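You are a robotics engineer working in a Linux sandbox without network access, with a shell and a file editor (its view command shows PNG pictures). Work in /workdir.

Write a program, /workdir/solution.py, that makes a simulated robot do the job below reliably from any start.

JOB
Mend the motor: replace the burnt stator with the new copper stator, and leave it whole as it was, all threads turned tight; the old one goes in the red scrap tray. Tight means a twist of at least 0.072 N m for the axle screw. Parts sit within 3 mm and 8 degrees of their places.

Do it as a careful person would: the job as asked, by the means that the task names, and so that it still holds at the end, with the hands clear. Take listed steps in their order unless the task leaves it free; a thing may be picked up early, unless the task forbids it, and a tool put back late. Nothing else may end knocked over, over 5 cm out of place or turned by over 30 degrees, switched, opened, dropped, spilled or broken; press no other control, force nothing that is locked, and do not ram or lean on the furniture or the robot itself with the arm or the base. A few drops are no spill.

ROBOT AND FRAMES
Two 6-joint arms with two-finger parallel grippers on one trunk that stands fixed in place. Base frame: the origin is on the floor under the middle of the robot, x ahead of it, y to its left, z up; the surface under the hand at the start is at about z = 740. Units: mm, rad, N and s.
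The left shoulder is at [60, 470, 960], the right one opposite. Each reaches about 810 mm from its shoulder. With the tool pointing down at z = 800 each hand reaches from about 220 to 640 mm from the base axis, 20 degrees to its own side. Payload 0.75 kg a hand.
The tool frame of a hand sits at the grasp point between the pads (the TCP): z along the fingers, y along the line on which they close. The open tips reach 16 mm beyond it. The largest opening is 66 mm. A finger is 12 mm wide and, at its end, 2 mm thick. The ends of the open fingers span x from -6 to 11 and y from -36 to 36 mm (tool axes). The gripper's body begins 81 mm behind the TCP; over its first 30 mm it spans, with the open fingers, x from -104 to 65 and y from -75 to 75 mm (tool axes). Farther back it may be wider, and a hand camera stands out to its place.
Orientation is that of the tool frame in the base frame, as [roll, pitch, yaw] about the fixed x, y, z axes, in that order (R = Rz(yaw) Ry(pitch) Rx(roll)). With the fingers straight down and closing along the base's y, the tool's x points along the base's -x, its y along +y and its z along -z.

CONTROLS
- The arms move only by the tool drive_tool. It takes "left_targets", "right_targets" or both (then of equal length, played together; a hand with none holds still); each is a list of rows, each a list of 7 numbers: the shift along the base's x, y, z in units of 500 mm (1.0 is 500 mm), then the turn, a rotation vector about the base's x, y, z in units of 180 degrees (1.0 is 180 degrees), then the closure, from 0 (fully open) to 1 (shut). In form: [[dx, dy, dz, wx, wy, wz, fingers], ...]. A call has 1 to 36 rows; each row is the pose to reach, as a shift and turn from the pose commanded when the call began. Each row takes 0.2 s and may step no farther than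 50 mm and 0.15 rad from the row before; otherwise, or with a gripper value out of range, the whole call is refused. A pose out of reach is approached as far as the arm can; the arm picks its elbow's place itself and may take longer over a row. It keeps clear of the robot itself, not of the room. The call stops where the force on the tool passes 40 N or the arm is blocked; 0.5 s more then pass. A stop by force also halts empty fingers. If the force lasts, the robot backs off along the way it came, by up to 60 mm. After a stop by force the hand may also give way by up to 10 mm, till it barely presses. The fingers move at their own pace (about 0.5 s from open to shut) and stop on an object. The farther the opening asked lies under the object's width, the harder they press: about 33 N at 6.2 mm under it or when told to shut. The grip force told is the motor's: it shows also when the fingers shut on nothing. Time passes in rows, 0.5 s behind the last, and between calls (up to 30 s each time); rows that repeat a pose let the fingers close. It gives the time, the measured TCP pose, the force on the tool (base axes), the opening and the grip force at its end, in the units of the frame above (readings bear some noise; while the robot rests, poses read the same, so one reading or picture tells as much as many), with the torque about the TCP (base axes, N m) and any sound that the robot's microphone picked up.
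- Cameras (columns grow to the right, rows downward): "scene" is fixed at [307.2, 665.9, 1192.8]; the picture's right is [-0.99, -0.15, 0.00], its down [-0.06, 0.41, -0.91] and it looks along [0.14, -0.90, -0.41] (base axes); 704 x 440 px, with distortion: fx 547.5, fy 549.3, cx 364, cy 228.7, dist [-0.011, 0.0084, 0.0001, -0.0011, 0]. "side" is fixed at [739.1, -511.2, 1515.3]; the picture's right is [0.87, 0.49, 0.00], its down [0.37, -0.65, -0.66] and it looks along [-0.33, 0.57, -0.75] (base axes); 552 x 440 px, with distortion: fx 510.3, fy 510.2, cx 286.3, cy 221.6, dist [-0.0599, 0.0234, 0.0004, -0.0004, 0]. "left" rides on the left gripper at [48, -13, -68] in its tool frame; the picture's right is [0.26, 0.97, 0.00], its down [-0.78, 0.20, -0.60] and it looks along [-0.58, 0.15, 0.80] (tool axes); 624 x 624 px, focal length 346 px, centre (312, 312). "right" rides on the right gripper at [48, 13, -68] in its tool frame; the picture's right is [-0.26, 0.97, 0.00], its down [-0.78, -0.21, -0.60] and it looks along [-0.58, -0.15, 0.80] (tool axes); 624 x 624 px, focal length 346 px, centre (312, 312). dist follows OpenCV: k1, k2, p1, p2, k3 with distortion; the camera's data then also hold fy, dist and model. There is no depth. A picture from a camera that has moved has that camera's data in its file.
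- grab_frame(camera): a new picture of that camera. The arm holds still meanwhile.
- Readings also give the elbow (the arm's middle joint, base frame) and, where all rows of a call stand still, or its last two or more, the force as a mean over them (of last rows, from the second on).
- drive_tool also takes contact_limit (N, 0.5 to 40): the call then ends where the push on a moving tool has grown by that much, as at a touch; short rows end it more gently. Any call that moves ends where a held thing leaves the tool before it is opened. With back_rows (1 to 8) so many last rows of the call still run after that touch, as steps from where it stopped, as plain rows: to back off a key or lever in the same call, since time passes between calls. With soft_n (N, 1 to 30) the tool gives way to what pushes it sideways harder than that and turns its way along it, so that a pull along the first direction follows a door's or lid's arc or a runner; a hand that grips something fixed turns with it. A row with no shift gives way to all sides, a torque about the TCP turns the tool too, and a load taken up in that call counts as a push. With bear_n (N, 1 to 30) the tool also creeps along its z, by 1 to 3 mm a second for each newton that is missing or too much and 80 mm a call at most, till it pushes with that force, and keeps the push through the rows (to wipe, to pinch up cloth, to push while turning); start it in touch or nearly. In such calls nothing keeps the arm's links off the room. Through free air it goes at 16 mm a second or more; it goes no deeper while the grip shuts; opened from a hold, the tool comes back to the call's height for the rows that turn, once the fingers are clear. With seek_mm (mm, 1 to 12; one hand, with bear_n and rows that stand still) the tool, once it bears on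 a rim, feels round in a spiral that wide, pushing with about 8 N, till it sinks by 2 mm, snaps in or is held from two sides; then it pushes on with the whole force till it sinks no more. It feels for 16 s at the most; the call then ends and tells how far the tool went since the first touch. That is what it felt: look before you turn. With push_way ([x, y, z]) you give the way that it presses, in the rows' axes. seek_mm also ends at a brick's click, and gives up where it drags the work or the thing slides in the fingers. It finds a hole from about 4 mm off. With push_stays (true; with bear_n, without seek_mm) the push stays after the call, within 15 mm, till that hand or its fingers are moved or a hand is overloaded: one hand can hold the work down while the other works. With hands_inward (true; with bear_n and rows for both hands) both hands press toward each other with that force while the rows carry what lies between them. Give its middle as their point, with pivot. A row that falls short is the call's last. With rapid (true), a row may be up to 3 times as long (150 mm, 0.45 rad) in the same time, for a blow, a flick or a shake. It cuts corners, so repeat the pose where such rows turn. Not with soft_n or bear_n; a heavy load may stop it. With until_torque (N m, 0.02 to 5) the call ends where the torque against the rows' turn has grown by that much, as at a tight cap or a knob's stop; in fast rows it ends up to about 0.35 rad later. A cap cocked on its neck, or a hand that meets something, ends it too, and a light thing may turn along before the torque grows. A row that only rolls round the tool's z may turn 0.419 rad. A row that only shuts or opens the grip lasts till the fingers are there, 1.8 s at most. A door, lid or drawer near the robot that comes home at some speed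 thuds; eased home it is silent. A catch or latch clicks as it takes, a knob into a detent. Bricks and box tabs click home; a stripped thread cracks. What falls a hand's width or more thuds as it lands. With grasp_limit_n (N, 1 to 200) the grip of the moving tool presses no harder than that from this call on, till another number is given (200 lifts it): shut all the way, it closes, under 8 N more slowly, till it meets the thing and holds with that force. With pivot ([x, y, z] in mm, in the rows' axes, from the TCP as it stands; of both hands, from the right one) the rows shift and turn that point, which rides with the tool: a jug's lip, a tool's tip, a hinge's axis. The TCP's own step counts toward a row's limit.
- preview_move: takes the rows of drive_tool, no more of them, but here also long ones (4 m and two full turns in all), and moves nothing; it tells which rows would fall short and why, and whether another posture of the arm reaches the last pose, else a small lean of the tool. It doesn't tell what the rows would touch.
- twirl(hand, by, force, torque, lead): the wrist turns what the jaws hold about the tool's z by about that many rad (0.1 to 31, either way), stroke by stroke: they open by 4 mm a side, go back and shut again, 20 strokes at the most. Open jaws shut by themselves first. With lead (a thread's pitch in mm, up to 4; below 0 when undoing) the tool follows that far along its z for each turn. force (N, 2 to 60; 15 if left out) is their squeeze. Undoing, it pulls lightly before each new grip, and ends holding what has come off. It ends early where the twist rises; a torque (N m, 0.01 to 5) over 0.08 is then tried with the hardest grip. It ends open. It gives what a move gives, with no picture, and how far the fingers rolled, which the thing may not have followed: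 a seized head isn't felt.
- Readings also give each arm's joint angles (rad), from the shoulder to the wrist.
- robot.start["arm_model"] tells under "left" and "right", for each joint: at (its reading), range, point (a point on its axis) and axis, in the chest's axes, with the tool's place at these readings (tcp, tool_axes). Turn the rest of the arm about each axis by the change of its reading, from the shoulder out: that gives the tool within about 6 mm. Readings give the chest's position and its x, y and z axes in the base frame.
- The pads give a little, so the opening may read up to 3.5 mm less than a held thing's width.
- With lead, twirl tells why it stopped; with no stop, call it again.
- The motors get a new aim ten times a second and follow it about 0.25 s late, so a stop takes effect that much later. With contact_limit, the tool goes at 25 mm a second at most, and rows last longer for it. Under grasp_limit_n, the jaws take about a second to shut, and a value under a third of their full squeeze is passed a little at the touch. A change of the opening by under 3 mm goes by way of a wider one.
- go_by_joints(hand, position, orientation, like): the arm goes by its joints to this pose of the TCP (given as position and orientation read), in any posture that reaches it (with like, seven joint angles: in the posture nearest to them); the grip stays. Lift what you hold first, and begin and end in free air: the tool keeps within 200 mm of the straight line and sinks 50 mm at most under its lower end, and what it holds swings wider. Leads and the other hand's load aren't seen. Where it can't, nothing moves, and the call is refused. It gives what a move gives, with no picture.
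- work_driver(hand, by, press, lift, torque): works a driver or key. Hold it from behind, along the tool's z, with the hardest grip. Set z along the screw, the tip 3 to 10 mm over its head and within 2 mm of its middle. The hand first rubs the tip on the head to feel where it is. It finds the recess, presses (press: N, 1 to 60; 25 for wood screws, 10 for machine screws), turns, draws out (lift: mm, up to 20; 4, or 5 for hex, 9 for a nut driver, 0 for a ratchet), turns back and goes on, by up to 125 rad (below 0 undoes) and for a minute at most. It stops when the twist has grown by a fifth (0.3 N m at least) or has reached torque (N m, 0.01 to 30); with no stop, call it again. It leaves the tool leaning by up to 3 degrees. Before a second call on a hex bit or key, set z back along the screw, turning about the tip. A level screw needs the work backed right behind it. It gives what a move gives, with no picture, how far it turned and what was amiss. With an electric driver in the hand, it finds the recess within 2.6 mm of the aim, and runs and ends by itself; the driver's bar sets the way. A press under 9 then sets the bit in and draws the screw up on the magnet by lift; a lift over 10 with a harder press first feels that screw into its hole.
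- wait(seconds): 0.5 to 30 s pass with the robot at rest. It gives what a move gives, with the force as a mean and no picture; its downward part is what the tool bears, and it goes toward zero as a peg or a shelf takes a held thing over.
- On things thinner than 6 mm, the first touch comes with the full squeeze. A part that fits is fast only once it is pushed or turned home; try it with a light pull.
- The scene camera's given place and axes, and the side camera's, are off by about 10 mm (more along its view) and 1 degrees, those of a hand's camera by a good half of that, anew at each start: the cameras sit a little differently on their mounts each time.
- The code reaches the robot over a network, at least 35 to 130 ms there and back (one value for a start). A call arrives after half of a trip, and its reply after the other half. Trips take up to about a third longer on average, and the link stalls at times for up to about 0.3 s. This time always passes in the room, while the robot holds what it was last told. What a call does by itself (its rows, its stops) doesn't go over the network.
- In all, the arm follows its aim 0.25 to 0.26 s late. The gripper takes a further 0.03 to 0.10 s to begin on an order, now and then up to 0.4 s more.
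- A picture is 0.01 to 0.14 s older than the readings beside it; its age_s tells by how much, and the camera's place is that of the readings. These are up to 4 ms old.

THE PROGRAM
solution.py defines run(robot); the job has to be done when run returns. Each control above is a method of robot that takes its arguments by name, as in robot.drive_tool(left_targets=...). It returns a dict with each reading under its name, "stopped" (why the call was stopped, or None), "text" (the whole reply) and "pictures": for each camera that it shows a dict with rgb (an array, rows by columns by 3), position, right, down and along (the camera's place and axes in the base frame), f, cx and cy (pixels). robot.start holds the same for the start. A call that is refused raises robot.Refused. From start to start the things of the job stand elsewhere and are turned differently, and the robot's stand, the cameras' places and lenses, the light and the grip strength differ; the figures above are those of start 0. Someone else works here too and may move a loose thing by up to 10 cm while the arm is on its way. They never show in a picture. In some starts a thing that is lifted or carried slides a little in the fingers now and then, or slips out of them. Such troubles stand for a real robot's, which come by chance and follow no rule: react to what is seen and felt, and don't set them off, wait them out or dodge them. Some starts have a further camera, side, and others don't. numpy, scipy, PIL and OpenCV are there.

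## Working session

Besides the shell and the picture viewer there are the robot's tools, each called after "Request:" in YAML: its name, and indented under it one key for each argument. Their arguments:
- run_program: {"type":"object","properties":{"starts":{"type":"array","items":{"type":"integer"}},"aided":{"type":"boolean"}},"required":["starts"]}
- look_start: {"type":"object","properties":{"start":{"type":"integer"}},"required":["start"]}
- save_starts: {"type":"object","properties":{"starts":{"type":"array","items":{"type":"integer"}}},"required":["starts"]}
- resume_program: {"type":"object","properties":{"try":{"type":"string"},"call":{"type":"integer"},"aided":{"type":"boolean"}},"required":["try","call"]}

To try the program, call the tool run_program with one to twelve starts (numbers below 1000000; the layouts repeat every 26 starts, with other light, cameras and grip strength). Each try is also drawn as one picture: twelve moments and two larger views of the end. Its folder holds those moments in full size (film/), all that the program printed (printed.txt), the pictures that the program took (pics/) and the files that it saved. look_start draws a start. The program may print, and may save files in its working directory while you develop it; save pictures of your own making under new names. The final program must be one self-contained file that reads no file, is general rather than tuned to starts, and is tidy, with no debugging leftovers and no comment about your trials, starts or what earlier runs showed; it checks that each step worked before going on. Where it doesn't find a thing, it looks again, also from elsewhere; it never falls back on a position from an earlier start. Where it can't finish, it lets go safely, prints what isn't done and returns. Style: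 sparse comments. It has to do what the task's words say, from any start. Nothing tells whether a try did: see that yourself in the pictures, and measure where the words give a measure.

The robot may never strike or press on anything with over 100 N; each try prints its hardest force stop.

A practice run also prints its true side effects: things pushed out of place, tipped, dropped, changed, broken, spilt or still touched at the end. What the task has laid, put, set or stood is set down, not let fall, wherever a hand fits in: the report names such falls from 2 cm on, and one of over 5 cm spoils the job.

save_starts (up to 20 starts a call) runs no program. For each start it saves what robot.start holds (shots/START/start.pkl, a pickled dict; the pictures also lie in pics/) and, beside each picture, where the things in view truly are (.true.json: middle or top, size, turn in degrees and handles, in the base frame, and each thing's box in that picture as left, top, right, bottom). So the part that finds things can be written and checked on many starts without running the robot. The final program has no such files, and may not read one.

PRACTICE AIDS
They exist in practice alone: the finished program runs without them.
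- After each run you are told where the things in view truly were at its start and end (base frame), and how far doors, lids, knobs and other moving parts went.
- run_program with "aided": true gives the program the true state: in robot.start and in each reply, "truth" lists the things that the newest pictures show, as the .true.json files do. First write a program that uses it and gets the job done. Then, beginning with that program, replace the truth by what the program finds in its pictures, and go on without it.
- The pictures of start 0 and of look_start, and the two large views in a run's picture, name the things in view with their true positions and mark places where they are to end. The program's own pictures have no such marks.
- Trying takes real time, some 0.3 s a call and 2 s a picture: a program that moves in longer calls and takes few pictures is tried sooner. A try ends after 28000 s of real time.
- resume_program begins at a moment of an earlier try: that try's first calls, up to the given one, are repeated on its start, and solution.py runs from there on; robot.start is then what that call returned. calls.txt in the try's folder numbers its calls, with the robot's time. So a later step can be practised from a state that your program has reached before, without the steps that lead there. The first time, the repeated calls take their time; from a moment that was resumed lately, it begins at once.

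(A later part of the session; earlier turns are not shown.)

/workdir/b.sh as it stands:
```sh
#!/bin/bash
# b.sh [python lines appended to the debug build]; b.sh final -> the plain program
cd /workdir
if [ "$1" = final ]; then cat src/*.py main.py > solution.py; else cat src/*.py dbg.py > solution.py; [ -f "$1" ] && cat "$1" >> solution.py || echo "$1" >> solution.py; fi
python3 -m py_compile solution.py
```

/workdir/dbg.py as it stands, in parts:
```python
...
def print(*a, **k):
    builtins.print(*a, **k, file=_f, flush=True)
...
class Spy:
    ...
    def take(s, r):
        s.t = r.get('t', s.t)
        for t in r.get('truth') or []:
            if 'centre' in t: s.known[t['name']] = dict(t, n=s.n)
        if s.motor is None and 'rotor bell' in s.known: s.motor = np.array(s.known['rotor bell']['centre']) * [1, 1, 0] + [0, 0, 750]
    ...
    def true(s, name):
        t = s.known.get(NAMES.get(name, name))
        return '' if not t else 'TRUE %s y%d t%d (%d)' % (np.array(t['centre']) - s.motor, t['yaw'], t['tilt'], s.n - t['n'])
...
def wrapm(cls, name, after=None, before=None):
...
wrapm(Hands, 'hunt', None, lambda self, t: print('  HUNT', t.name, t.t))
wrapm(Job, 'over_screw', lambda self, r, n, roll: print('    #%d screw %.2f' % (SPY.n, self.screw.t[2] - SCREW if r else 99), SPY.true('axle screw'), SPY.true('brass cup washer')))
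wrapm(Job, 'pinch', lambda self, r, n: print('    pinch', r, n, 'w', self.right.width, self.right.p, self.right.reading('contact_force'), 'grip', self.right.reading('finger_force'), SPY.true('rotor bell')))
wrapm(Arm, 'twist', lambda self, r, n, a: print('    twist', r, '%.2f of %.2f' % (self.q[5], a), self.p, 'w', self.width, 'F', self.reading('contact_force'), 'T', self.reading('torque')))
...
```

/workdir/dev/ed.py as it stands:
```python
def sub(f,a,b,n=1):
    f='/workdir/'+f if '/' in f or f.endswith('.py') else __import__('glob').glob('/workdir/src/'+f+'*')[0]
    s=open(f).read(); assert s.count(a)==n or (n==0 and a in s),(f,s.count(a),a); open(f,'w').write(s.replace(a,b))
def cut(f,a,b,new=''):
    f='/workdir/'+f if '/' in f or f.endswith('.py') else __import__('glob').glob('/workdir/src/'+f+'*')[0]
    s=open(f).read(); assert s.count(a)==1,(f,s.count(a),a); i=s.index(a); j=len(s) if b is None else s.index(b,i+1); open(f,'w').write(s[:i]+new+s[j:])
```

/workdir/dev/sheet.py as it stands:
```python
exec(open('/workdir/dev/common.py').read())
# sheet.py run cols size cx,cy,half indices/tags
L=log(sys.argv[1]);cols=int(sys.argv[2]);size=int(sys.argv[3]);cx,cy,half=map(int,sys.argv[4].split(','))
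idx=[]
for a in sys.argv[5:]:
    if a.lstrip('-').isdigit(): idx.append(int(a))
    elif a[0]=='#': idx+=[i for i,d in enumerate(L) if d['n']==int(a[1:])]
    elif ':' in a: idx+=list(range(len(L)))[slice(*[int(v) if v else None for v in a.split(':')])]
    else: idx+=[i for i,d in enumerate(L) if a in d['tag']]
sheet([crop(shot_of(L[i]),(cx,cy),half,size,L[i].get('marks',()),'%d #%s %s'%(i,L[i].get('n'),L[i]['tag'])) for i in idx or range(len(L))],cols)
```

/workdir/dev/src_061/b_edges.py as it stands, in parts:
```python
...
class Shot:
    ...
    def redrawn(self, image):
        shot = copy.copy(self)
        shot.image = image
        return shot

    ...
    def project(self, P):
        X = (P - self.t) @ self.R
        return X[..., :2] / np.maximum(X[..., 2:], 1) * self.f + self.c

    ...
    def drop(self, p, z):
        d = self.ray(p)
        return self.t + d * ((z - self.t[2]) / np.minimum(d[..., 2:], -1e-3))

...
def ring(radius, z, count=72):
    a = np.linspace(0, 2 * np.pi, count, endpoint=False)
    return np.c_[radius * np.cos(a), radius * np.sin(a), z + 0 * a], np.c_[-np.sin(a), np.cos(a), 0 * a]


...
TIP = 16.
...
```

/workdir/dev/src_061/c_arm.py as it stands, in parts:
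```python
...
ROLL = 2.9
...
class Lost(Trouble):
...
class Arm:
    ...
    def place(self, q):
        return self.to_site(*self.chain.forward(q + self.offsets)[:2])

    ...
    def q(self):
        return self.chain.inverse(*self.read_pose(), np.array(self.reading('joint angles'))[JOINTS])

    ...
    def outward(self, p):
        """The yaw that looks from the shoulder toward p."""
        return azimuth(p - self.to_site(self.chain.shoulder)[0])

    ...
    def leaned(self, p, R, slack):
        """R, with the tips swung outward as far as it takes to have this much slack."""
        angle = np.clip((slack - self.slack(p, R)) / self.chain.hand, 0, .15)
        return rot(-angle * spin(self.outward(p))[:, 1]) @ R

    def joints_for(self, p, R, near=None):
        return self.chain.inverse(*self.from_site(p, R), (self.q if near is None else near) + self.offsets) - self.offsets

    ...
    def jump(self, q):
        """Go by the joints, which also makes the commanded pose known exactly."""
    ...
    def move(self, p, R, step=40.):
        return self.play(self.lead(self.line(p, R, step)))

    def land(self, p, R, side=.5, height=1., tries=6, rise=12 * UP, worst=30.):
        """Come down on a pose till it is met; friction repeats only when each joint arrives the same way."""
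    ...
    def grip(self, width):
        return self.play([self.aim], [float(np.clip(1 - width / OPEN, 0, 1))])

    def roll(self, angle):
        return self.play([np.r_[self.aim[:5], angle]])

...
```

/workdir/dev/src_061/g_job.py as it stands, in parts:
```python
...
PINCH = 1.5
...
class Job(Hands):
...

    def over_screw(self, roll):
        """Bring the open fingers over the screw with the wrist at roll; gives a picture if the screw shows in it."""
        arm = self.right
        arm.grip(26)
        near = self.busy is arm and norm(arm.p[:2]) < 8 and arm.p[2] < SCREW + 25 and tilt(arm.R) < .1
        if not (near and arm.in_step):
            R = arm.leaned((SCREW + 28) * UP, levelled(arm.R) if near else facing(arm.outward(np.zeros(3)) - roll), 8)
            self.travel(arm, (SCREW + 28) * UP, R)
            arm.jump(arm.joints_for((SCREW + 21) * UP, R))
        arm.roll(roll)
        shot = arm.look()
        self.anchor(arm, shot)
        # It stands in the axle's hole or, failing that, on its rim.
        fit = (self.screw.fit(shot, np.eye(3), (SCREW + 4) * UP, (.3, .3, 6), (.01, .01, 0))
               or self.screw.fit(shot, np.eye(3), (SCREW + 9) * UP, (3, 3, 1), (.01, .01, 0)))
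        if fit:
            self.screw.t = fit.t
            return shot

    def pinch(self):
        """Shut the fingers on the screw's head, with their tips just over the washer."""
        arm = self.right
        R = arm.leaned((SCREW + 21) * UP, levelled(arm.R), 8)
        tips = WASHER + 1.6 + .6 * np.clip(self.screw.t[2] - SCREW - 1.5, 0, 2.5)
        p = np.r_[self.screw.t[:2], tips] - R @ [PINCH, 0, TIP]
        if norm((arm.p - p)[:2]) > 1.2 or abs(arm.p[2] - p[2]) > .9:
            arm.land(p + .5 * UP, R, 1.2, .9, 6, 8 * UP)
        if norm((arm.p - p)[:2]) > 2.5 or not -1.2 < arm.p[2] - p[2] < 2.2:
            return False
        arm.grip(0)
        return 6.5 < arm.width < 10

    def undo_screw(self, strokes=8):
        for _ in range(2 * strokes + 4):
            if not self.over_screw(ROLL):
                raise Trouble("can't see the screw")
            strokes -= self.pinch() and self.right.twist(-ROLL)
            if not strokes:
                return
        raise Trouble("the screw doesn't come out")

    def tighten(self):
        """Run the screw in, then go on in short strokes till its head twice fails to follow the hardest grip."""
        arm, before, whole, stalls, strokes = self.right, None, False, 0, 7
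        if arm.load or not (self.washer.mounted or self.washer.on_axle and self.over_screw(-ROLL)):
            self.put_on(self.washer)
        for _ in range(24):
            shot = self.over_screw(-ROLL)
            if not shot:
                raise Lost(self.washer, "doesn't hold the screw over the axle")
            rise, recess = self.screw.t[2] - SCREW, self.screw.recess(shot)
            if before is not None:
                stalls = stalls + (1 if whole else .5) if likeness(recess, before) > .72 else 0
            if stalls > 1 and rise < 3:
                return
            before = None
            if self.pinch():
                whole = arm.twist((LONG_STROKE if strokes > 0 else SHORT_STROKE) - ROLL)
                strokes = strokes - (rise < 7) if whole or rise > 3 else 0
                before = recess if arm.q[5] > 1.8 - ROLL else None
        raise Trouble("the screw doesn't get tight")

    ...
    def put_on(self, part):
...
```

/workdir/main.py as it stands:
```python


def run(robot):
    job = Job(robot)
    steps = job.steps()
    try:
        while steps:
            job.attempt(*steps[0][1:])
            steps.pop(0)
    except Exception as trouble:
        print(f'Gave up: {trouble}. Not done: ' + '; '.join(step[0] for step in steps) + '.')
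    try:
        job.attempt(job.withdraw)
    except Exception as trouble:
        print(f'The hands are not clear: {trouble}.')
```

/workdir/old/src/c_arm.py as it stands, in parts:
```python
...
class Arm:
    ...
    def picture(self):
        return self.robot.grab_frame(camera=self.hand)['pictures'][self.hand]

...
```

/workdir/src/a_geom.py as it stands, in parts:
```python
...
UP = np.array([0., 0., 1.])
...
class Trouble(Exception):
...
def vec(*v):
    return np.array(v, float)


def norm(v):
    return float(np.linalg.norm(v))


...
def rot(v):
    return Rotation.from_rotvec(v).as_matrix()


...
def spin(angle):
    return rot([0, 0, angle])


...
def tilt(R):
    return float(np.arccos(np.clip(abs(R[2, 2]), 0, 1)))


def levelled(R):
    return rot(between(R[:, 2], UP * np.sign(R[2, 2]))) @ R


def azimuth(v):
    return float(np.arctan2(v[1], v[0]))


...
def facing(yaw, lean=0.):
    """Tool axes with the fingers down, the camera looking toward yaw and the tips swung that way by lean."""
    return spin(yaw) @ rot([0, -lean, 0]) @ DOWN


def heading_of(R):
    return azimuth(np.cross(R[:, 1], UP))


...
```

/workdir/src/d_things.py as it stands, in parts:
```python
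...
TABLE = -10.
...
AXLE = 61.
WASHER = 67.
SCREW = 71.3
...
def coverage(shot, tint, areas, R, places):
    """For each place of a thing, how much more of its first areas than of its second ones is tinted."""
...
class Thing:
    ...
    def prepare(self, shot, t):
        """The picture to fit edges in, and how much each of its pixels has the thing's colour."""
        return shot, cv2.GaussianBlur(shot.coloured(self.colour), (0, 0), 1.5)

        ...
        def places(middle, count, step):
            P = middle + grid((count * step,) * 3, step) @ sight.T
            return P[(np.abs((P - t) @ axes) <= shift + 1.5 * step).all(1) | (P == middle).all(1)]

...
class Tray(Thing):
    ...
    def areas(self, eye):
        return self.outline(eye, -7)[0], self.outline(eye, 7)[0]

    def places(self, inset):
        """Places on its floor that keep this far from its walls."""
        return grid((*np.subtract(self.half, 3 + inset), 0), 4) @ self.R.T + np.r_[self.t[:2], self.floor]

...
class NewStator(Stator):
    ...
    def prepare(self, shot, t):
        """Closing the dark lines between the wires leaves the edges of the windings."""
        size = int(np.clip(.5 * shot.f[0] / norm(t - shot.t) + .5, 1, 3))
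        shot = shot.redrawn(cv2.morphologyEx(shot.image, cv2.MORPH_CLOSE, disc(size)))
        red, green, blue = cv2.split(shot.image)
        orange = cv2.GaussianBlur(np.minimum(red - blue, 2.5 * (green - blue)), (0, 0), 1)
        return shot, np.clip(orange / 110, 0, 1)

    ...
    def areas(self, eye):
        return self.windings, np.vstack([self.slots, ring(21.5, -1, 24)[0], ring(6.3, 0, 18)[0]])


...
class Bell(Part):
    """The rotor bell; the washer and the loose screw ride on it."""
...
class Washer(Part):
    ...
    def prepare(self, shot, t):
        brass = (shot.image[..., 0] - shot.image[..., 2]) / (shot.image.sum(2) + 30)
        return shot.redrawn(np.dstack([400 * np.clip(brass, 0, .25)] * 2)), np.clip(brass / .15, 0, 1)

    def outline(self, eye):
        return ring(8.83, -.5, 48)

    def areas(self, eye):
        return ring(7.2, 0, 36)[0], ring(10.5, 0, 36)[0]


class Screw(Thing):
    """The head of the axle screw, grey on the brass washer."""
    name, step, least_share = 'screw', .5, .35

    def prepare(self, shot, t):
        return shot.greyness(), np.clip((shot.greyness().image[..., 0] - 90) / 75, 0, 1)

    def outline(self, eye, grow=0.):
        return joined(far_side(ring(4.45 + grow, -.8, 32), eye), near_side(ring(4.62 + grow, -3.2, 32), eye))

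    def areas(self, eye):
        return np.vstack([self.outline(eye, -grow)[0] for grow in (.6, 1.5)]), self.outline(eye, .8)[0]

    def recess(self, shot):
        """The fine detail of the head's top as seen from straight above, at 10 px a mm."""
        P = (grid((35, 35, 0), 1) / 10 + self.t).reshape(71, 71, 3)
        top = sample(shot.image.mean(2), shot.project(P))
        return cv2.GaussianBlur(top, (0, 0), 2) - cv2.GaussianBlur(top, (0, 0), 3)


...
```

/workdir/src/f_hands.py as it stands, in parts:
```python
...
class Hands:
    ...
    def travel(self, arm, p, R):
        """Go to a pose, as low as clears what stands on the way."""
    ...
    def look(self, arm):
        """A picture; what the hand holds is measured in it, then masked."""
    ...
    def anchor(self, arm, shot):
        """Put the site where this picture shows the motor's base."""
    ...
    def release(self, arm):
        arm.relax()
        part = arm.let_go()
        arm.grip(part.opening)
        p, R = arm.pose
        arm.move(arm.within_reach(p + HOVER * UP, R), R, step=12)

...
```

```bash
cd /workdir; grep -h "fit screw m" runs/05*/out.txt runs/061*/out.txt | sed -E 's/.*fit screw m([0-9.]+) s([0-9.]+).*/\1/' | sort -n | awk '{a[int($1*20)/20]++} END{for(k in a) print k, a[k]}' | sort -n; grep -H "fit screw m0.[3-6]" runs/05*/out.txt runs/061*/out.txt | cut -c1-140
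rm -rf dev/src_062; cp -r src dev/src_062
python3 - <<'EOF'
exec(open('/workdir/dev/ed.py').read())
sub('d', '''        return shot.redrawn(np.dstack([400 * np.clip(brass, 0, .25)] * 2)), np.clip(brass / .15, 0, 1)
''', '''        return shot.redrawn(np.dstack([400 * np.clip(brass, 0, .25)] * 2)), np.clip(brass / .15, 0, 1)

    def fit(self, shot, *guess):
        """One ring tells its distance poorly, but it can't have sunk into the bell or the table."""
        fit = super().fit(shot, *guess)
        if fit:
            lowest = self.seat if norm(fit.t[:2]) < Bell.radius else TABLE + self.height
            fit.t = shot.drop(shot.project(fit.t), max(fit.t[2], lowest))
        return fit
''')
sub('d', "name, step, least_share = 'screw', .5, .35", "name, step, length = 'screw', .5, 19.3\n    least_match, least_share = .45, .35")
sub('d', '''    def recess(self, shot):''', '''    def stance(self, shots):
        """How well the pictures match it upright in the axle's hole, how well leaning on the rim, and which way."""
        def match(R, places):
            return np.mean([coverage(shot, tint, self.areas((shot.t - places[0]) @ R), R, places)
                            for shot, tint in zip(shots, tints)], 0).max()

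        tints, leans = [self.prepare(shot, None)[1] for shot in shots], []
        for way in ring(1, 0, 24)[0]:
            for R in (rot(angle * np.cross(UP, way)) for angle in (.2, .3, .38, .46)):
                leans.append((match(R, self.length * R[:, 2] - way + np.outer(AXLE - np.arange(3), UP)), azimuth(way)))
        return match(np.eye(3), np.outer(SCREW + np.arange(-1, 7, .7), UP)), *max(leans)

    def recess(self, shot):''')
cut('g', '    def over_screw(self, roll):', '    def undo_screw', '''    def over_screw(self, roll):
        """Bring the open fingers over the screw with the wrist at roll, and take a picture."""
        arm = self.right
        arm.grip(26)
        near = self.busy is arm and norm(arm.p[:2]) < 8 and arm.p[2] < SCREW + 25 and tilt(arm.R) < .1
        if not (near and arm.in_step):
            R = arm.leaned((SCREW + 28) * UP, levelled(arm.R) if near else facing(arm.outward(np.zeros(3)) - roll), 8)
            self.travel(arm, (SCREW + 28) * UP, R)
            arm.jump(arm.joints_for((SCREW + 21) * UP, R))
        arm.roll(roll)
        shot = arm.look()
        self.anchor(arm, shot)
        return shot

    def find_screw(self, shot):
        fit = self.screw.fit(shot, np.eye(3), (SCREW + 4) * UP, (.3, .3, 6), (.01, .01, 0))
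        if fit:
            self.screw.t = fit.t
        return fit

    def pinch(self, place, side=1.2):
        """Shut the fingers on the screw's head, with their tips at place."""
        arm = self.right
        R = arm.leaned((SCREW + 21) * UP, levelled(arm.R), 8)
        p = place - R @ [PINCH, 0, TIP]
        if norm((arm.p - p)[:2]) > side or abs(arm.p[2] - p[2]) > .9:
            arm.land(p + .5 * UP, R, side, .9, 6, 8 * UP)
        if norm((arm.p - p)[:2]) > 2.5 or not -1.2 < arm.p[2] - p[2] < 2.2:
            return False
        arm.grip(0)
        return 6.5 < arm.width < 10

    def pinch_upright(self):
        x, y, top = self.screw.t
        return self.pinch(vec(x, y, WASHER + 1.6 + .6 * np.clip(top - SCREW - 1.5, 0, 2.5)))

    def stand_screw(self):
        """A screw that has missed the axle's hole leans on its rim; fingers that shut along its lean stand it up."""
        arm = self.right
        for _ in range(5):
            upright, leaning, way = self.screw.stance([self.over_screw(roll) for roll in (0, -ROLL)])
            if upright > leaning or leaning < .35:
                return upright > .5
            arm.roll((arm.q[5] + heading_of(arm.R) - way + np.pi / 2 + ROLL) % np.pi - ROLL)
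            self.pinch((WASHER + 4.3) * UP, .6)
        return False

''')
sub('g', '''            if not self.over_screw(ROLL):
                raise Trouble("can't see the screw")
            strokes -= self.pinch() and''', '''            if not self.find_screw(self.over_screw(ROLL)):
                raise Trouble("can't see the screw")
            strokes -= self.pinch_upright() and''')
sub('g', '''        if arm.load or not (self.washer.mounted or self.washer.on_axle and self.over_screw(-ROLL)):
            self.put_on(self.washer)
        for _ in range(24):
            shot = self.over_screw(-ROLL)
            if not shot:
''', '''        if arm.load or not (self.washer.on_axle and self.stand_screw()):
            self.put_on(self.washer)
            self.stand_screw()
        for _ in range(24):
            shot = self.over_screw(-ROLL)
            if not self.find_screw(shot):
''')
sub('g', "            if self.pinch():\n", "            if self.pinch_upright():\n")
sub('dbg.py', "wrapm(Job, 'over_screw', lambda self, r, n, roll:", "wrapm(Screw, 'stance', lambda self, r, n, shots: print('    #%d STANCE %.2f %.2f %.0f' % (SPY.n, r[0], r[1], np.degrees(r[2])), SPY.true('axle screw'), SPY.true('brass cup washer')))\nwrapm(Job, 'find_screw', lambda self, r, n, shot:")
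sub('dbg.py', "wrapm(Job, 'pinch', lambda self, r, n:", "wrapm(Job, 'pinch', lambda self, r, n, *a:")
EOF
cat > dev/x_rim.py <<'EOF'
import random
RNG = random.Random(int(time.time() * 1e6) % 1000003 + os.getpid())
MAX_TROUBLES, MAX_CALLS = 12, 640
def sabotage(self, d):
    arm, w = self.right, self.washer
    if not arm.load:
        w.R, w.t = np.eye(3), w.seat * UP
        self.take(arm, w)
    off = spin(RNG.uniform(0, 6.28))[:, 0] * d
    self.anchor(arm, self.look(arm))
    R = arm.R; p = off + (w.seat + 2) * UP - R @ arm.held[1]
    arm.land(p + 12 * UP, R, .7, 2, 3); arm.move(p, R, step=3); self.release(arm)
    arm.look(); print('SABOTAGE %.1f' % d, SPY.true('washer'), SPY.true('axle screw'))
    w.R, w.t = np.eye(3), w.seat * UP
def mend(self):
    if self.right.load or not (self.washer.on_axle and self.stand_screw()):
        self.put_on(self.washer); self.stand_screw()
    if not self.find_screw(self.over_screw(-ROLL)): raise Lost(self.washer, "doesn't hold the screw")
    print('MENDED', SPY.true('washer'), SPY.true('axle screw'))
_steps = Job.steps
def steps(self):
    s = _steps(self); out = s[:3]
    for k in range(12):
        out += [('sabotage', lambda: sabotage(self, RNG.uniform(1, 3.2))), ('mend', lambda: mend(self))]
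    return out + s[-1:]
Job.steps = steps
EOF
./b.sh dev/x_rim.py
```

```text
0.3 4
0.35 5
0.4 3
0.45 1
0.5 3
0.55 3
0.6 2
0.65 5
0.7 32
0.75 78
0.8 137
0.85 215
0.9 257
0.95 254
1 16
runs/050_start107/out.txt:      #239 fit screw m0.31 s0.44 n14 [-0.02  0.11 75.83] d [-0.02  0.11  0.53] [0. 0.] y0.0 
runs/050_start109/out.txt:      #79 fit screw m0.66 s0.75 n24 [-0.03  0.05 74.39] d [-0.03  0.05 -0.91] [-0. -0.] y0.0 
runs/050_start109/out.txt:      #95 fit screw m0.56 s0.88 n28 [-0.02  0.02 74.23] d [-0.02  0.02 -1.07] [-0. -0.] y0.0 
runs/050_start111/out.txt:      #295 fit screw m0.38 s0.53 n17 [ 3.24  0.78 79.84] d [ 3.24  0.78 -0.46] [ 0. -0.] y-0.0 
runs/051_start121/out.txt:      #330 fit screw m0.37 s0.44 n14 [-0.02  0.02 81.58] d [-0.02  0.02  6.28] [-0.  0.] y-0.0 
runs/052_start125/out.txt:      #62 fit screw m0.58 s0.56 n18 [ 0.08 -0.08 74.6 ] d [ 0.08 -0.08 -0.7 ] [0. 0.] y0.0 
runs/052_start126/out.txt:      #62 fit screw m0.62 s0.69 n22 [-0.13 -0.01 75.35] d [-0.13 -0.01  0.05] [ 0.1 -0.1] y-0.0 
runs/052_start127/out.txt:      #394 fit screw m0.31 s0.53 n17 [ 0.14  0.28 75.22] d [ 0.14  0.28 -0.08] [0. 0.] y0.0 
runs/052_start129/out.txt:      #66 fit screw m0.53 s0.69 n22 [ 0.   -0.02 75.5 ] d [ 0.   -0.02  0.2 ] [0. 0.] y0.0 
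runs/055_start132/out.txt:      #279 fit screw m0.33 s0.50 n16 [ 1.58 -0.16 80.54] d [ 1.58 -0.16  0.24] [-0.  0.] y-0.0 
runs/055_start140/out.txt:      #66 fit screw m0.39 s0.62 n20 [-0.07 -0.03 75.07] d [-0.07 -0.03 -0.23] [ 0. -0.] y-0.0 
runs/055_start140/out.txt:      #72 fit screw m0.40 s0.56 n18 [-0.05 -0.03 75.7 ] d [-0.05 -0.03  0.4 ] [-0. -0.] y0.0 
runs/056_start143/out.txt:      #87 fit screw m0.67 s0.62 n20 [-0.2   0.12 73.65] d [-0.2   0.12 -1.65] [ 0. -0.] y-0.0 
runs/056_start147/out.txt:      #69 fit screw m0.68 s0.75 n24 [ 0.02 -0.   72.91] d [ 0.02 -0.   -2.39] [ 0. -0.] y-0.0 
runs/056_start147/out.txt:      #86 fit screw m0.46 s0.75 n24 [ 0.17 -0.12 73.27] d [ 0.17 -0.12 -2.03] [-0. -0.] y0.0 
runs/056_start148/out.txt:      #57 fit screw m0.41 s0.56 n18 [-0.04  0.08 74.93] d [-0.04  0.08 -0.37] [-0.   0.1] y-0.0 
runs/056_start149/out.txt:      #55 fit screw m0.44 s0.62 n20 [ 0.12  0.08 75.57] d [0.12 0.08 0.27] [-0.1  0.1] y-0.0 
runs/056_start149/out.txt:      #61 fit screw m0.53 s0.66 n21 [-0.13 -0.03 75.33] d [-0.13 -0.03  0.03] [ 0. -0.] y-0.0 
runs/056_start149/out.txt:      #289 fit screw m0.32 s0.62 n20 [ 0.06  0.58 74.7 ] d [ 0.06  0.58 -0.6 ] [0.1 0. ] y0.0 
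runs/058_start161/out.txt:      #74 fit screw m0.35 s0.69 n22 [ 0.05  0.19 74.26] d [ 0.05  0.19 -1.04] [-0.   0.1] y-0.0 
runs/058_start161/out.txt:      #94 fit screw m0.51 s0.66 n21 [-0.33  0.03 74.06] d [-0.33  0.03 -1.24] [ 0.1 -0. ] y-0.0 
runs/058_start161/out.txt:      #101 fit screw m0.56 s0.53 n17 [-0.24  0.03 75.29] d [-0.24  0.03 -0.01] [ 0. -0.] y-0.0 
runs/058_start167/out.txt:      #335 fit screw m0.61 s0.75 n24 [-3.96  0.51 79.84] d [-3.96  0.51 -0.46] [ 0. -0.] y-0.0 
runs/058_start167/out.txt:      #345 fit screw m0.35 s0.59 n19 [ 0.08  0.32 75.03] d [ 0.08  0.32 -0.27] [0.1 0. ] y0.0 
runs/061_start173/out.txt:      #77 fit screw m0.65 s0.72 n23 [ 0.25  0.21 75.85] d [0.25 0.21 0.55] [-0.   0.1] y-0.0 
runs/061_start192/out.txt:      #86 fit screw m0.69 s0.78 n25 [ 0.05  0.05 74.63] d [ 0.05  0.05 -0.67] [-0.   0.1] y-0.0 
```

```bash
cd /workdir; python3 - <<'EOF'
exec(open('/workdir/dev/ed.py').read())
sub('d', "name, step, length = 'screw', .5, 19.3\n    least_match, least_share = .45, .35", "name, length, step, least_share = 'screw', 19.3, .5, .35")
EOF
./b.sh dev/x_rim.py; grep -A1 "fit screw" runs/055_start140/out.txt | head -24 | cut -c1-150; python3 dev/sheet.py 055_start140 4 400 345,240,60 '#60' '#66' '#72' '#78'
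```

```text
      #44 fit screw m0.96 s1.00 n32 [ 0.36  0.26 71.46] d [ 0.36  0.26 -3.84] [-0.1  0. ] y-0.0 
    #44 screw 0.16 TRUE [ 0.  0. 61.] y-90 t0 (0) TRUE [ 0.  0. 62.] y-90 t0 (0)
--
      #51 fit screw m0.85 s0.72 n23 [ 0.35  0.12 71.52] d [ 0.35  0.12 -3.78] [-0.1  0.1] y-0.0 
    #51 screw 0.22 TRUE [ 0.  0. 61.] y-127 t0 (0) TRUE [ 0.  0. 62.] y-90 t0 (0)
--
      #59 fit screw m0.88 s0.75 n24 [ 0.31  0.14 72.58] d [ 0.31  0.14 -2.72] [0.  0.1] y0.0 
    #59 screw 1.28 TRUE [ 0.  0. 62.] y-157 t0 (0) TRUE [ 0.  0. 62.] y-90 t0 (0)
--
      #66 fit screw m0.39 s0.62 n20 [-0.07 -0.03 75.07] d [-0.07 -0.03 -0.23] [ 0. -0.] y-0.0 
    #66 screw 3.77 TRUE [ 0.  0. 63.] y174 t0 (0) TRUE [ 0.  0. 62.] y-90 t0 (0)
--
      #72 fit screw m0.40 s0.56 n18 [-0.05 -0.03 75.7 ] d [-0.05 -0.03  0.4 ] [-0. -0.] y0.0 
    #72 screw 4.40 TRUE [ 0.  0. 64.] y143 t0 (0) TRUE [ 0.  0. 62.] y-90 t0 (0)
--
      #81 fit screw m0.78 s0.69 n22 [ 0.29  0.15 74.8 ] d [ 0.29  0.15 -0.5 ] [-0.  0.] y-0.0 
    #81 screw 3.50 TRUE [ 0.  0. 64.] y115 t0 (0) TRUE [ 0.  0. 62.] y-90 t0 (0)
--
      #87 fit screw m0.73 s0.62 n20 [ 0.06  0.26 75.53] d [0.06 0.26 0.23] [-0.1  0. ] y-0.0 
    #87 screw 4.23 TRUE [ 0.  0. 65.] y87 t0 (0) TRUE [ 0.  0. 62.] y-90 t0 (0)
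--
      #92 fit screw m0.71 s0.66 n21 [ 0.28 -0.08 74.86] d [ 0.28 -0.08 -0.44] [-0.1  0.1] y-0.0 
    #92 screw 3.56 TRUE [ 0.  0. 66.] y58 t0 (0) TRUE [ 0.  0. 62.] y-90 t0 (0)
--
```

Request:
run_program:
  starts: [2,5,9,14,20,25]
  aided: true

```text
start 2: the program ran to its end; ended at 329 s after 258 calls; force stops 0; side effects: lm washer is still touched; picture: runs/063_start2/film.png
truly, at the start (base frame, mm): copper stator middle [527.0, -3.0, 754.0], turned 79.0 degrees; rotor bell middle [465.0, -50.0, 792.0], turned -90.0 degrees; brass cup washer middle [465.0, -50.0, 812.0], turned -90.0 degrees; axle screw middle [465.0, -50.0, 811.0], turned -90.0 degrees; burnt stator middle [465.0, -50.0, 784.0], turned -90.0 degrees; scrap top [350.0, 138.0, 744.0], turned -114.0 degrees; yellow screwdriver middle [415.0, -273.0, 824.0], turned -61.0 degrees; red scrap tray middle [350.0, 138.0, 756.0], turned -114.0 degrees; screwdriver holder middle [405.0, -256.0, 768.0], turned -61.0 degrees; stator holder middle [480.0, 165.0, 749.0], turned -90.0 degrees; motor leaflet middle [730.0, -150.0, 873.0], turned -102.0 degrees
truly, at the end (base frame, mm): copper stator middle [527.0, -3.0, 754.0], turned 79.0 degrees; ball bearing middle [465.0, -50.0, 798.0], turned -90.0 degrees; rotor bell middle [465.0, -50.0, 792.0], turned -90.0 degrees; brass cup washer middle [464.0, -51.0, 835.0], turned -164.0 degrees; axle screw middle [464.0, -51.0, 834.0], turned -25.0 degrees; burnt stator middle [465.0, -50.0, 784.0], turned -90.0 degrees; scrap top [350.0, 138.0, 744.0], turned -114.0 degrees; yellow screwdriver middle [415.0, -273.0, 824.0], turned -61.0 degrees; screwdriver holder middle [405.0, -256.0, 768.0], turned -61.0 degrees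; stator holder middle [480.0, 165.0, 749.0], turned -90.0 degrees; red scrap tray middle [350.0, 138.0, 756.0], turned -114.0 degrees; motor leaflet middle [730.0, -150.0, 873.0], turned -102.0 degrees

start 5: the program ran to its end; ended at 626 s after 455 calls; force stops 0; side effects: none; picture: runs/063_start5/film.png
truly, at the start (base frame, mm): copper stator middle [475.0, -102.0, 759.0], turned -109.0 degrees; ball bearing middle [515.0, -100.0, 798.0], turned -90.0 degrees; rotor bell middle [515.0, -100.0, 792.0], turned -90.0 degrees; brass cup washer middle [515.0, -100.0, 812.0], turned -90.0 degrees; axle screw middle [515.0, -100.0, 811.0], turned -90.0 degrees; burnt stator middle [515.0, -100.0, 784.0], turned -90.0 degrees; scrap top [381.0, 55.0, 744.0], turned -81.0 degrees; yellow screwdriver middle [440.0, -221.0, 824.0], turned -54.0 degrees; screwdriver holder middle [428.0, -205.0, 768.0], turned -54.0 degrees; red scrap tray middle [381.0, 55.0, 756.0], turned -81.0 degrees; stator holder middle [530.0, 115.0, 749.0], turned -90.0 degrees
truly, at the end (base frame, mm): copper stator middle [475.0, -102.0, 759.0], turned -109.0 degrees; ball bearing middle [515.0, -100.0, 798.0], turned -75.0 degrees; rotor bell middle [515.0, -100.0, 792.0], turned -75.0 degrees; brass cup washer middle [510.0, -106.0, 814.0], turned -96.0 degrees; axle screw middle [511.0, -106.0, 818.0], turned 166.0 degrees; burnt stator middle [515.0, -100.0, 784.0], turned -88.0 degrees; scrap top [381.0, 55.0, 744.0], turned -81.0 degrees; yellow screwdriver middle [440.0, -221.0, 824.0], turned -54.0 degrees; screwdriver holder middle [428.0, -205.0, 768.0], turned -54.0 degrees; red scrap tray middle [381.0, 55.0, 756.0], turned -81.0 degrees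; stator holder middle [530.0, 115.0, 749.0], turned -90.0 degrees; motor leaflet middle [747.0, -31.0, 873.0], turned -108.0 degrees

start 9: the program ran to its end; ended at 592 s after 445 calls; force stops 0; side effects: none; picture: runs/063_start9/film.png
truly, at the start (base frame, mm): copper stator middle [328.0, -88.0, 749.0], turned -114.0 degrees; rotor bell middle [465.0, -100.0, 792.0], turned -90.0 degrees; brass cup washer middle [465.0, -100.0, 812.0], turned -90.0 degrees; axle screw middle [465.0, -100.0, 811.0], turned -90.0 degrees; burnt stator middle [465.0, -100.0, 784.0], turned -90.0 degrees; scrap top [318.0, 121.0, 744.0], turned -87.0 degrees; red scrap tray middle [318.0, 121.0, 756.0], turned -87.0 degrees; yellow screwdriver middle [461.0, -319.0, 824.0], turned -90.0 degrees; stator holder middle [480.0, 115.0, 749.0], turned -90.0 degrees; screwdriver holder middle [461.0, -299.0, 768.0], turned -90.0 degrees
truly, at the end (base frame, mm): copper stator middle [328.0, -88.0, 749.0], turned -114.0 degrees; ball bearing middle [465.0, -100.0, 798.0], turned -90.0 degrees; rotor bell middle [465.0, -100.0, 792.0], turned -90.0 degrees; brass cup washer middle [465.0, -100.0, 812.0], turned -134.0 degrees; axle screw middle [465.0, -100.0, 815.0], turned 58.0 degrees; burnt stator middle [465.0, -100.0, 784.0], turned -90.0 degrees; scrap top [318.0, 121.0, 744.0], turned -87.0 degrees; yellow screwdriver middle [461.0, -319.0, 824.0], turned -90.0 degrees; screwdriver holder middle [461.0, -299.0, 768.0], turned -90.0 degrees; stator holder middle [480.0, 115.0, 749.0], turned -90.0 degrees; red scrap tray middle [318.0, 121.0, 756.0], turned -87.0 degrees; motor leaflet middle [760.0, -191.0, 873.0], turned -98.0 degrees

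start 14: the program ran to its end; ended at 806 s after 640 calls; force stops 0; side effects: none; picture: runs/063_start14/film.png
truly, at the start (base frame, mm): copper stator middle [483.0, 187.0, 749.0], turned 150.0 degrees; ball bearing middle [465.0, -100.0, 798.0], turned -90.0 degrees; rotor bell middle [465.0, -100.0, 792.0], turned -90.0 degrees; brass cup washer middle [465.0, -100.0, 812.0], turned -90.0 degrees; axle screw middle [465.0, -100.0, 811.0], turned -90.0 degrees; burnt stator middle [465.0, -100.0, 784.0], turned -90.0 degrees; scrap top [358.0, 172.0, 744.0], turned -95.0 degrees; yellow screwdriver middle [392.0, -376.0, 824.0], turned -82.0 degrees; red scrap tray middle [358.0, 172.0, 756.0], turned -95.0 degrees; screwdriver holder middle [389.0, -356.0, 768.0], turned -82.0 degrees; stator holder middle [480.0, 115.0, 749.0], turned -90.0 degrees; motor leaflet middle [666.0, -51.0, 873.0], turned -94.0 degrees
truly, at the end (base frame, mm): copper stator middle [483.0, 187.0, 749.0], turned 150.0 degrees; ball bearing middle [465.0, -100.0, 798.0], turned -90.0 degrees; rotor bell middle [465.0, -101.0, 792.0], turned -90.0 degrees; brass cup washer middle [468.0, -103.0, 814.0], turned -105.0 degrees; axle screw middle [471.0, -105.0, 820.0], turned 121.0 degrees; burnt stator middle [465.0, -100.0, 784.0], turned -90.0 degrees; scrap top [358.0, 172.0, 744.0], turned -95.0 degrees; motor leaflet middle [666.0, -51.0, 873.0], turned -94.0 degrees; stator holder middle [480.0, 115.0, 749.0], turned -90.0 degrees; yellow screwdriver middle [392.0, -376.0, 824.0], turned -82.0 degrees; screwdriver holder middle [389.0, -356.0, 768.0], turned -82.0 degrees; red scrap tray middle [358.0, 172.0, 756.0], turned -95.0 degrees

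start 20: the program ran to its end; ended at 371 s after 280 calls; force stops 0; side effects: none; picture: runs/063_start20/film.png
truly, at the start (base frame, mm): copper stator middle [370.0, -54.0, 757.0], turned -50.0 degrees; ball bearing middle [465.0, -200.0, 798.0], turned -90.0 degrees; rotor bell middle [465.0, -200.0, 792.0], turned -90.0 degrees; brass cup washer middle [465.0, -200.0, 812.0], turned -90.0 degrees; axle screw middle [465.0, -200.0, 811.0], turned -90.0 degrees; burnt stator middle [465.0, -200.0, 784.0], turned -90.0 degrees; scrap top [369.0, 118.0, 744.0], turned -72.0 degrees; yellow screwdriver middle [517.0, -445.0, 824.0], turned -50.0 degrees; red scrap tray middle [369.0, 118.0, 756.0], turned -72.0 degrees; screwdriver holder middle [504.0, -430.0, 768.0], turned -50.0 degrees; stator holder middle [381.0, -92.0, 749.0], turned -56.0 degrees; motor leaflet middle [692.0, -116.0, 873.0], turned -86.0 degrees
truly, at the end (base frame, mm): copper stator middle [370.0, -54.0, 757.0], turned -50.0 degrees; ball bearing middle [465.0, -200.0, 798.0], turned -90.0 degrees; rotor bell middle [465.0, -200.0, 792.0], turned -90.0 degrees; brass cup washer middle [465.0, -200.0, 812.0], turned -105.0 degrees; axle screw middle [465.0, -200.0, 815.0], turned -12.0 degrees; burnt stator middle [465.0, -200.0, 784.0], turned -90.0 degrees; scrap top [369.0, 118.0, 744.0], turned -72.0 degrees; stator holder middle [381.0, -92.0, 749.0], turned -56.0 degrees; motor leaflet middle [692.0, -116.0, 873.0], turned -86.0 degrees; yellow screwdriver middle [517.0, -445.0, 824.0], turned -50.0 degrees; screwdriver holder middle [504.0, -430.0, 768.0], turned -50.0 degrees; red scrap tray middle [369.0, 118.0, 756.0], turned -72.0 degrees

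start 25: the program ran to its end; ended at 439 s after 326 calls; force stops 0; side effects: lm washer is still touched; picture: runs/063_start25/film.png
truly, at the start (base frame, mm): copper stator middle [606.0, -170.0, 749.0], turned 34.0 degrees; rotor bell middle [515.0, -200.0, 792.0], turned -90.0 degrees; brass cup washer middle [515.0, -200.0, 812.0], turned -90.0 degrees; axle screw middle [515.0, -200.0, 811.0], turned -90.0 degrees; scrap top [370.0, -14.0, 744.0], turned -98.0 degrees; yellow screwdriver middle [405.0, -469.0, 824.0], turned -68.0 degrees; red scrap tray middle [370.0, -14.0, 756.0], turned -98.0 degrees; screwdriver holder middle [397.0, -450.0, 768.0], turned -68.0 degrees; stator holder middle [530.0, 15.0, 749.0], turned -90.0 degrees
truly, at the end (base frame, mm): copper stator middle [606.0, -170.0, 749.0], turned 34.0 degrees; ball bearing middle [515.0, -200.0, 798.0], turned -89.0 degrees; rotor bell middle [515.0, -200.0, 792.0], turned -89.0 degrees; brass cup washer middle [515.0, -199.0, 840.0], turned -112.0 degrees; axle screw middle [515.0, -198.0, 838.0], turned -14.0 degrees; burnt stator middle [515.0, -200.0, 784.0], turned -90.0 degrees; scrap top [370.0, -14.0, 744.0], turned -98.0 degrees; stator holder middle [530.0, 15.0, 749.0], turned -90.0 degrees; motor leaflet middle [778.0, -229.0, 873.0], turned -93.0 degrees; red scrap tray middle [370.0, -14.0, 756.0], turned -98.0 degrees; yellow screwdriver middle [405.0, -469.0, 824.0], turned -68.0 degrees; screwdriver holder middle [397.0, -450.0, 768.0], turned -68.0 degrees
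```

```bash
cd /workdir; for r in 2 5 9 14 20 25; do echo "=== $r"; grep -E "SABOT|STANCE|MENDED|trying|Error|Trouble|Lost|pinch" runs/063_start$r/out.txt | awk '/SABOT/{f=1} f' | sed -E 's/ grip .*//; s/ y-?[0-9]+ / /g; s/ \(0\)//g' | cut -c1-130; done
```

```text
=== 2
SABOTAGE 3.2 TRUE [-3.  1. 64.] t14 TRUE [-6.  2. 70.] t33
    #123 STANCE -0.05 0.23 150 TRUE [-4.  2. 67.] t33 TRUE [-3.  1. 64.] t14
    #129 STANCE -0.06 0.29 150 TRUE [-4.  2. 67.] t32 TRUE [-3.  1. 64.] t14
the washer doesn't hold the screw; trying again
    #151 STANCE -0.02 0.29 150 TRUE [-4.  2. 67.] t32 TRUE [-3.  1. 64.] t14
the washer is not where it was; trying again
the washer doesn't lie true in the fingers; trying again
the washer doesn't lie true in the fingers; trying again
the washer doesn't lie true in the fingers; trying again
    raise Trouble(f"the {part.name} doesn't lie true in the fingers")
<run_path>.Trouble: the washer doesn't lie true in the fingers
=== 5
SABOTAGE 2.1 TRUE [ 0.  0. 62.] t0 TRUE [ 0.  0. 66.] t0
    #159 STANCE 0.83 0.49 15 TRUE [ 0.  0. 66.] t0 TRUE [ 0.  0. 62.] t0
MENDED TRUE [ 0.  0. 62.] t0 TRUE [ 0.  0. 66.] t0
SABOTAGE 3.2 TRUE [ 1. -4. 64.] t14 TRUE [ 1. -7. 70.] t33
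    #198 STANCE 0.01 0.21 -75 TRUE [ 1. -7. 70.] t32 TRUE [ 1. -3. 64.] t14
    #208 STANCE -0.06 0.26 -75 TRUE [ 1. -4. 68.] t32 TRUE [ 1. -3. 64.] t14
the washer doesn't hold the screw; trying again
    #238 STANCE -0.05 0.24 -75 TRUE [ 1. -4. 68.] t32 TRUE [ 1. -3. 64.] t14
the washer is not where it was; trying again
    #271 STANCE 0.83 0.52 15 TRUE [ 0.  0. 66.] t0 TRUE [ 0.  0. 62.] t0
MENDED TRUE [ 0.  0. 62.] t0 TRUE [ 0.  0. 66.] t0
SABOTAGE 1.7 TRUE [-2. -2. 64.] t13 TRUE [-3. -3. 68.] t29
    #305 STANCE 0.07 0.59 -135 TRUE [-3. -3. 68.] t29 TRUE [-2. -2. 64.] t13
    pinch False 2 w 0.0 [ 0.64  0.44 91.54] [-7.8, -6.2, 8.3]
    #314 STANCE 0.71 0.43 15 TRUE [ 0.  0. 66.] t0 TRUE [ 0.  0. 62.] t0
MENDED TRUE [ 0.  0. 62.] t0 TRUE [ 0.  0. 66.] t0
SABOTAGE 2.0 TRUE [-4. -3. 64.] t16 TRUE [-7. -5. 70.] t34
    #352 STANCE 0.03 0.15 -150 TRUE [-7. -5. 70.] t34 TRUE [-4. -3. 64.] t16
    #366 STANCE 0.01 0.16 -150 TRUE [-7. -5. 70.] t34 TRUE [-4. -3. 64.] t16
the washer doesn't hold the screw; trying again
    #392 STANCE 0.03 0.17 -165 TRUE [-7. -5. 70.] t34 TRUE [-4. -3. 64.] t16
the fingers don't get round the washer; trying again
    #419 STANCE 0.03 0.16 -90 TRUE [-5. -7. 68.] t22 TRUE [-5. -6. 64.] t14
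the right hand can't get at the washer; trying again
    #431 STANCE -0.02 0.20 -105 TRUE [-4. -6. 68.] t18 TRUE [-5. -6. 64.] t14
the right hand can't get at the washer; trying again
    #443 STANCE 0.03 0.23 -105 TRUE [-4. -6. 68.] t18 TRUE [-5. -6. 64.] t14
the right hand can't get at the washer; trying again
    #455 STANCE 0.02 0.23 -105 TRUE [-4. -6. 68.] t17 TRUE [-5. -6. 64.] t14
    raise Trouble(f"the {arm.hand} hand can't get at the {part.name}")
<run_path>.Trouble: the right hand can't get at the washer
=== 9
SABOTAGE 3.0 TRUE [ 5.  1. 64.] t14 TRUE [ 8.  0. 70.] t28
    #162 STANCE -0.04 0.20 0 TRUE [ 8.  0. 70.] t28 TRUE [ 5.  1. 64.] t14
    #172 STANCE -0.02 0.16 0 TRUE [ 1.  9. 69.] t44 TRUE [ 1.  6. 65.] t25
the washer doesn't hold the screw; trying again
    #202 STANCE -0.03 0.18 90 TRUE [ 1.  9. 69.] t44 TRUE [ 1.  6. 65.] t25
    #241 STANCE 0.29 0.57 -15 TRUE [ 2.  0. 70.] t18 TRUE [ 0.  1. 62.] t0
    pinch True 3 w 7.8 [ 0.58  1.1  87.46] [2.5, 1.2, 4.6]
    #251 STANCE 0.70 0.48 0 TRUE [ 0.  0. 66.] t0 TRUE [ 0.  0. 62.] t0
MENDED TRUE [ 0.  0. 62.] t0 TRUE [ 0.  0. 66.] t0
SABOTAGE 1.4 TRUE [-1.  2. 64.] t13 TRUE [-3.  3. 68.] t31
    #289 STANCE 0.01 0.34 135 TRUE [-3.  3. 68.] t31 TRUE [-1.  2. 64.] t13
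    #303 STANCE 0.01 0.35 135 TRUE [-3.  3. 68.] t31 TRUE [-1.  2. 64.] t13
    pinch True 5 w 7.6 [ 1.59  0.75 87.37] [-2.5, -2.7, 2.4]
    #315 STANCE 0.69 0.45 0 TRUE [ 0.  0. 66.] t0 TRUE [ 0.  0. 62.] t0
MENDED TRUE [ 0.  0. 62.] t0 TRUE [ 0.  0. 66.] t0
the washer doesn't come up; trying again
the washer doesn't come up; trying again
the washer slipped out of the fingers; trying again
the washer slipped out of the fingers; trying again
the washer slipped out of the fingers; trying again
    raise Lost(self.let_go(), 'slipped out of the fingers')
<run_path>.Lost: the washer slipped out of the fingers
=== 14
SABOTAGE 3.1 TRUE [-2.  0. 64.] t13 TRUE [-4.  0. 68.] t31
    #116 STANCE 0.06 0.44 180 TRUE [-4.  0. 68.] t31 TRUE [-2.  0. 64.] t13
    pinch True 3 w 8.1 [ 0.1   1.2  86.47] [3.6, 2.6, 5.0]
    #126 STANCE 0.88 0.54 -150 TRUE [ 0.  0. 66.] t0 TRUE [ 0.  0. 62.] t0
MENDED TRUE [ 0.  0. 62.] t0 TRUE [ 0.  0. 66.] t0
SABOTAGE 3.2 TRUE [-1.  3. 64.] t14 TRUE [-3.  5. 71.] t20
    #162 STANCE -0.10 0.34 120 TRUE [-3.  5. 71.] t20 TRUE [-1.  3. 64.] t14
    #176 STANCE -0.07 0.34 120 TRUE [-3.  5. 71.] t20 TRUE [-1.  3. 64.] t14
the washer doesn't hold the screw; trying again
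    #202 STANCE -0.10 0.32 120 TRUE [-3.  5. 71.] t20 TRUE [-1.  3. 64.] t14
    #256 STANCE 0.89 0.52 -150 TRUE [ 0.  0. 66.] t0 TRUE [ 0.  0. 62.] t0
MENDED TRUE [ 0.  0. 62.] t0 TRUE [ 0.  0. 66.] t0
SABOTAGE 2.5 TRUE [-1.  2. 64.] t14 TRUE [-1.  2. 67.] t17
    #297 STANCE 0.04 0.77 105 TRUE [-1.  2. 67.] t17 TRUE [-1.  2. 64.] t14
    pinch True 3 w 8.0 [-1.67 -0.55 86.18] [-2.2, -1.4, 2.7]
    #307 STANCE 0.88 0.53 -150 TRUE [ 0.  0. 66.] t0 TRUE [ 0.  0. 62.] t0
MENDED TRUE [ 0.  0. 62.] t0 TRUE [ 0.  0. 66.] t0
SABOTAGE 1.8 TRUE [ 1. -2. 64.] t14 TRUE [ 2. -4. 68.] t31
    #342 STANCE -0.02 0.41 -45 TRUE [ 2. -4. 68.] t31 TRUE [ 1. -2. 64.] t14
    pinch True 6 w 7.8 [ 1.14  0.85 87.45] [-4.7, -3.3, 3.3]
    #355 STANCE 0.91 0.55 -150 TRUE [ 0.  0. 66.] t0 TRUE [ 0.  0. 62.] t0
MENDED TRUE [ 0.  0. 62.] t0 TRUE [ 0.  0. 66.] t0
SABOTAGE 1.9 TRUE [ 0.  0. 62.] t0 TRUE [ 0.  0. 66.] t0
    #390 STANCE 0.92 0.52 -165 TRUE [ 0.  0. 66.] t0 TRUE [ 0.  0. 62.] t0
MENDED TRUE [ 0.  0. 62.] t0 TRUE [ 0.  0. 66.] t0
SABOTAGE 2.7 TRUE [ 3.  2. 64.] t15 TRUE [ 5.  4. 71.] t24
    #430 STANCE 0.06 0.30 45 TRUE [ 5.  4. 71.] t24 TRUE [ 3.  2. 64.] t15
    #444 STANCE 0.06 0.29 45 TRUE [ 5.  4. 71.] t24 TRUE [ 3.  2. 64.] t15
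the washer doesn't hold the screw; trying again
    #474 STANCE 0.05 0.29 45 TRUE [ 5.  4. 71.] t24 TRUE [ 3.  2. 64.] t15
    #516 STANCE 0.94 0.52 -150 TRUE [ 0.  0. 66.] t0 TRUE [ 0.  0. 62.] t0
MENDED TRUE [ 0.  0. 62.] t0 TRUE [ 0.  0. 66.] t0
SABOTAGE 1.3 TRUE [ 0.  0. 62.] t0 TRUE [-2.  1. 70.] t21
    #555 STANCE 0.22 0.73 150 TRUE [-2.  1. 70.] t21 TRUE [ 0.  0. 62.] t0
    pinch True 5 w 7.8 [ 0.86  1.22 87.26] [-4.2, -3.5, 2.0]
    #567 STANCE 0.90 0.53 -150 TRUE [ 0.  0. 66.] t0 TRUE [ 0.  0. 62.] t0
MENDED TRUE [ 0.  0. 62.] t0 TRUE [ 0.  0. 66.] t0
SABOTAGE 2.5 TRUE [ 3. -3. 64.] t14 TRUE [ 6. -5. 70.] t31
    #603 STANCE -0.01 0.28 -45 TRUE [ 6. -5. 70.] t31 TRUE [ 3. -3. 64.] t14
    #617 STANCE -0.01 0.27 -45 TRUE [ 6. -5. 70.] t31 TRUE [ 3. -3. 64.] t14
the washer doesn't hold the screw; trying again
    if s.n > MAX_CALLS: raise RuntimeError('too many calls')
RuntimeError: too many calls
=== 20
SABOTAGE 1.6 TRUE [ 0.  1. 62.] t0 TRUE [ 0.  0. 66.] t0
    #125 STANCE 0.73 0.49 0 TRUE [ 0.  0. 66.] t0 TRUE [ 0.  1. 62.] t0
MENDED TRUE [ 0.  1. 62.] t0 TRUE [ 0.  0. 66.] t0
the washer slipped out of the fingers; trying again
the washer slipped out of the fingers; trying again
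the washer slipped out of the fingers; trying again
the washer slipped out of the fingers; trying again
the washer slipped out of the fingers; trying again
    raise Lost(self.let_go(), 'slipped out of the fingers')
<run_path>.Lost: the washer slipped out of the fingers
=== 25
SABOTAGE 3.1 TRUE [ 4.  0. 64.] t15 TRUE [ 7. -1. 70.] t33
    #134 STANCE 0.08 0.20 -45 TRUE [ 7. -1. 70.] t33 TRUE [ 4.  0. 64.] t15
    #148 STANCE 0.07 0.23 -45 TRUE [ 7. -1. 70.] t33 TRUE [ 4.  0. 64.] t15
the washer doesn't hold the screw; trying again
    #178 STANCE 0.06 0.23 -45 TRUE [ 7. -1. 70.] t33 TRUE [ 4.  0. 64.] t15
the washer is not where it was; trying again
    #205 STANCE 0.06 0.21 -45 TRUE [ 7. -1. 70.] t33 TRUE [ 4.  0. 64.] t15
the washer isn't in the
    #237 STANCE 0.11 0.22 -165 TRUE [11. -4. 67.] t30 TRUE [10. -3. 64.] t14
the washer doesn't lie true in the fingers; trying again
the washer is not where it was; trying again
    raise Trouble(f"the {part.name} doesn't lie true in the fingers")
<run_path>.Trouble: the washer doesn't lie true in the fingers
```

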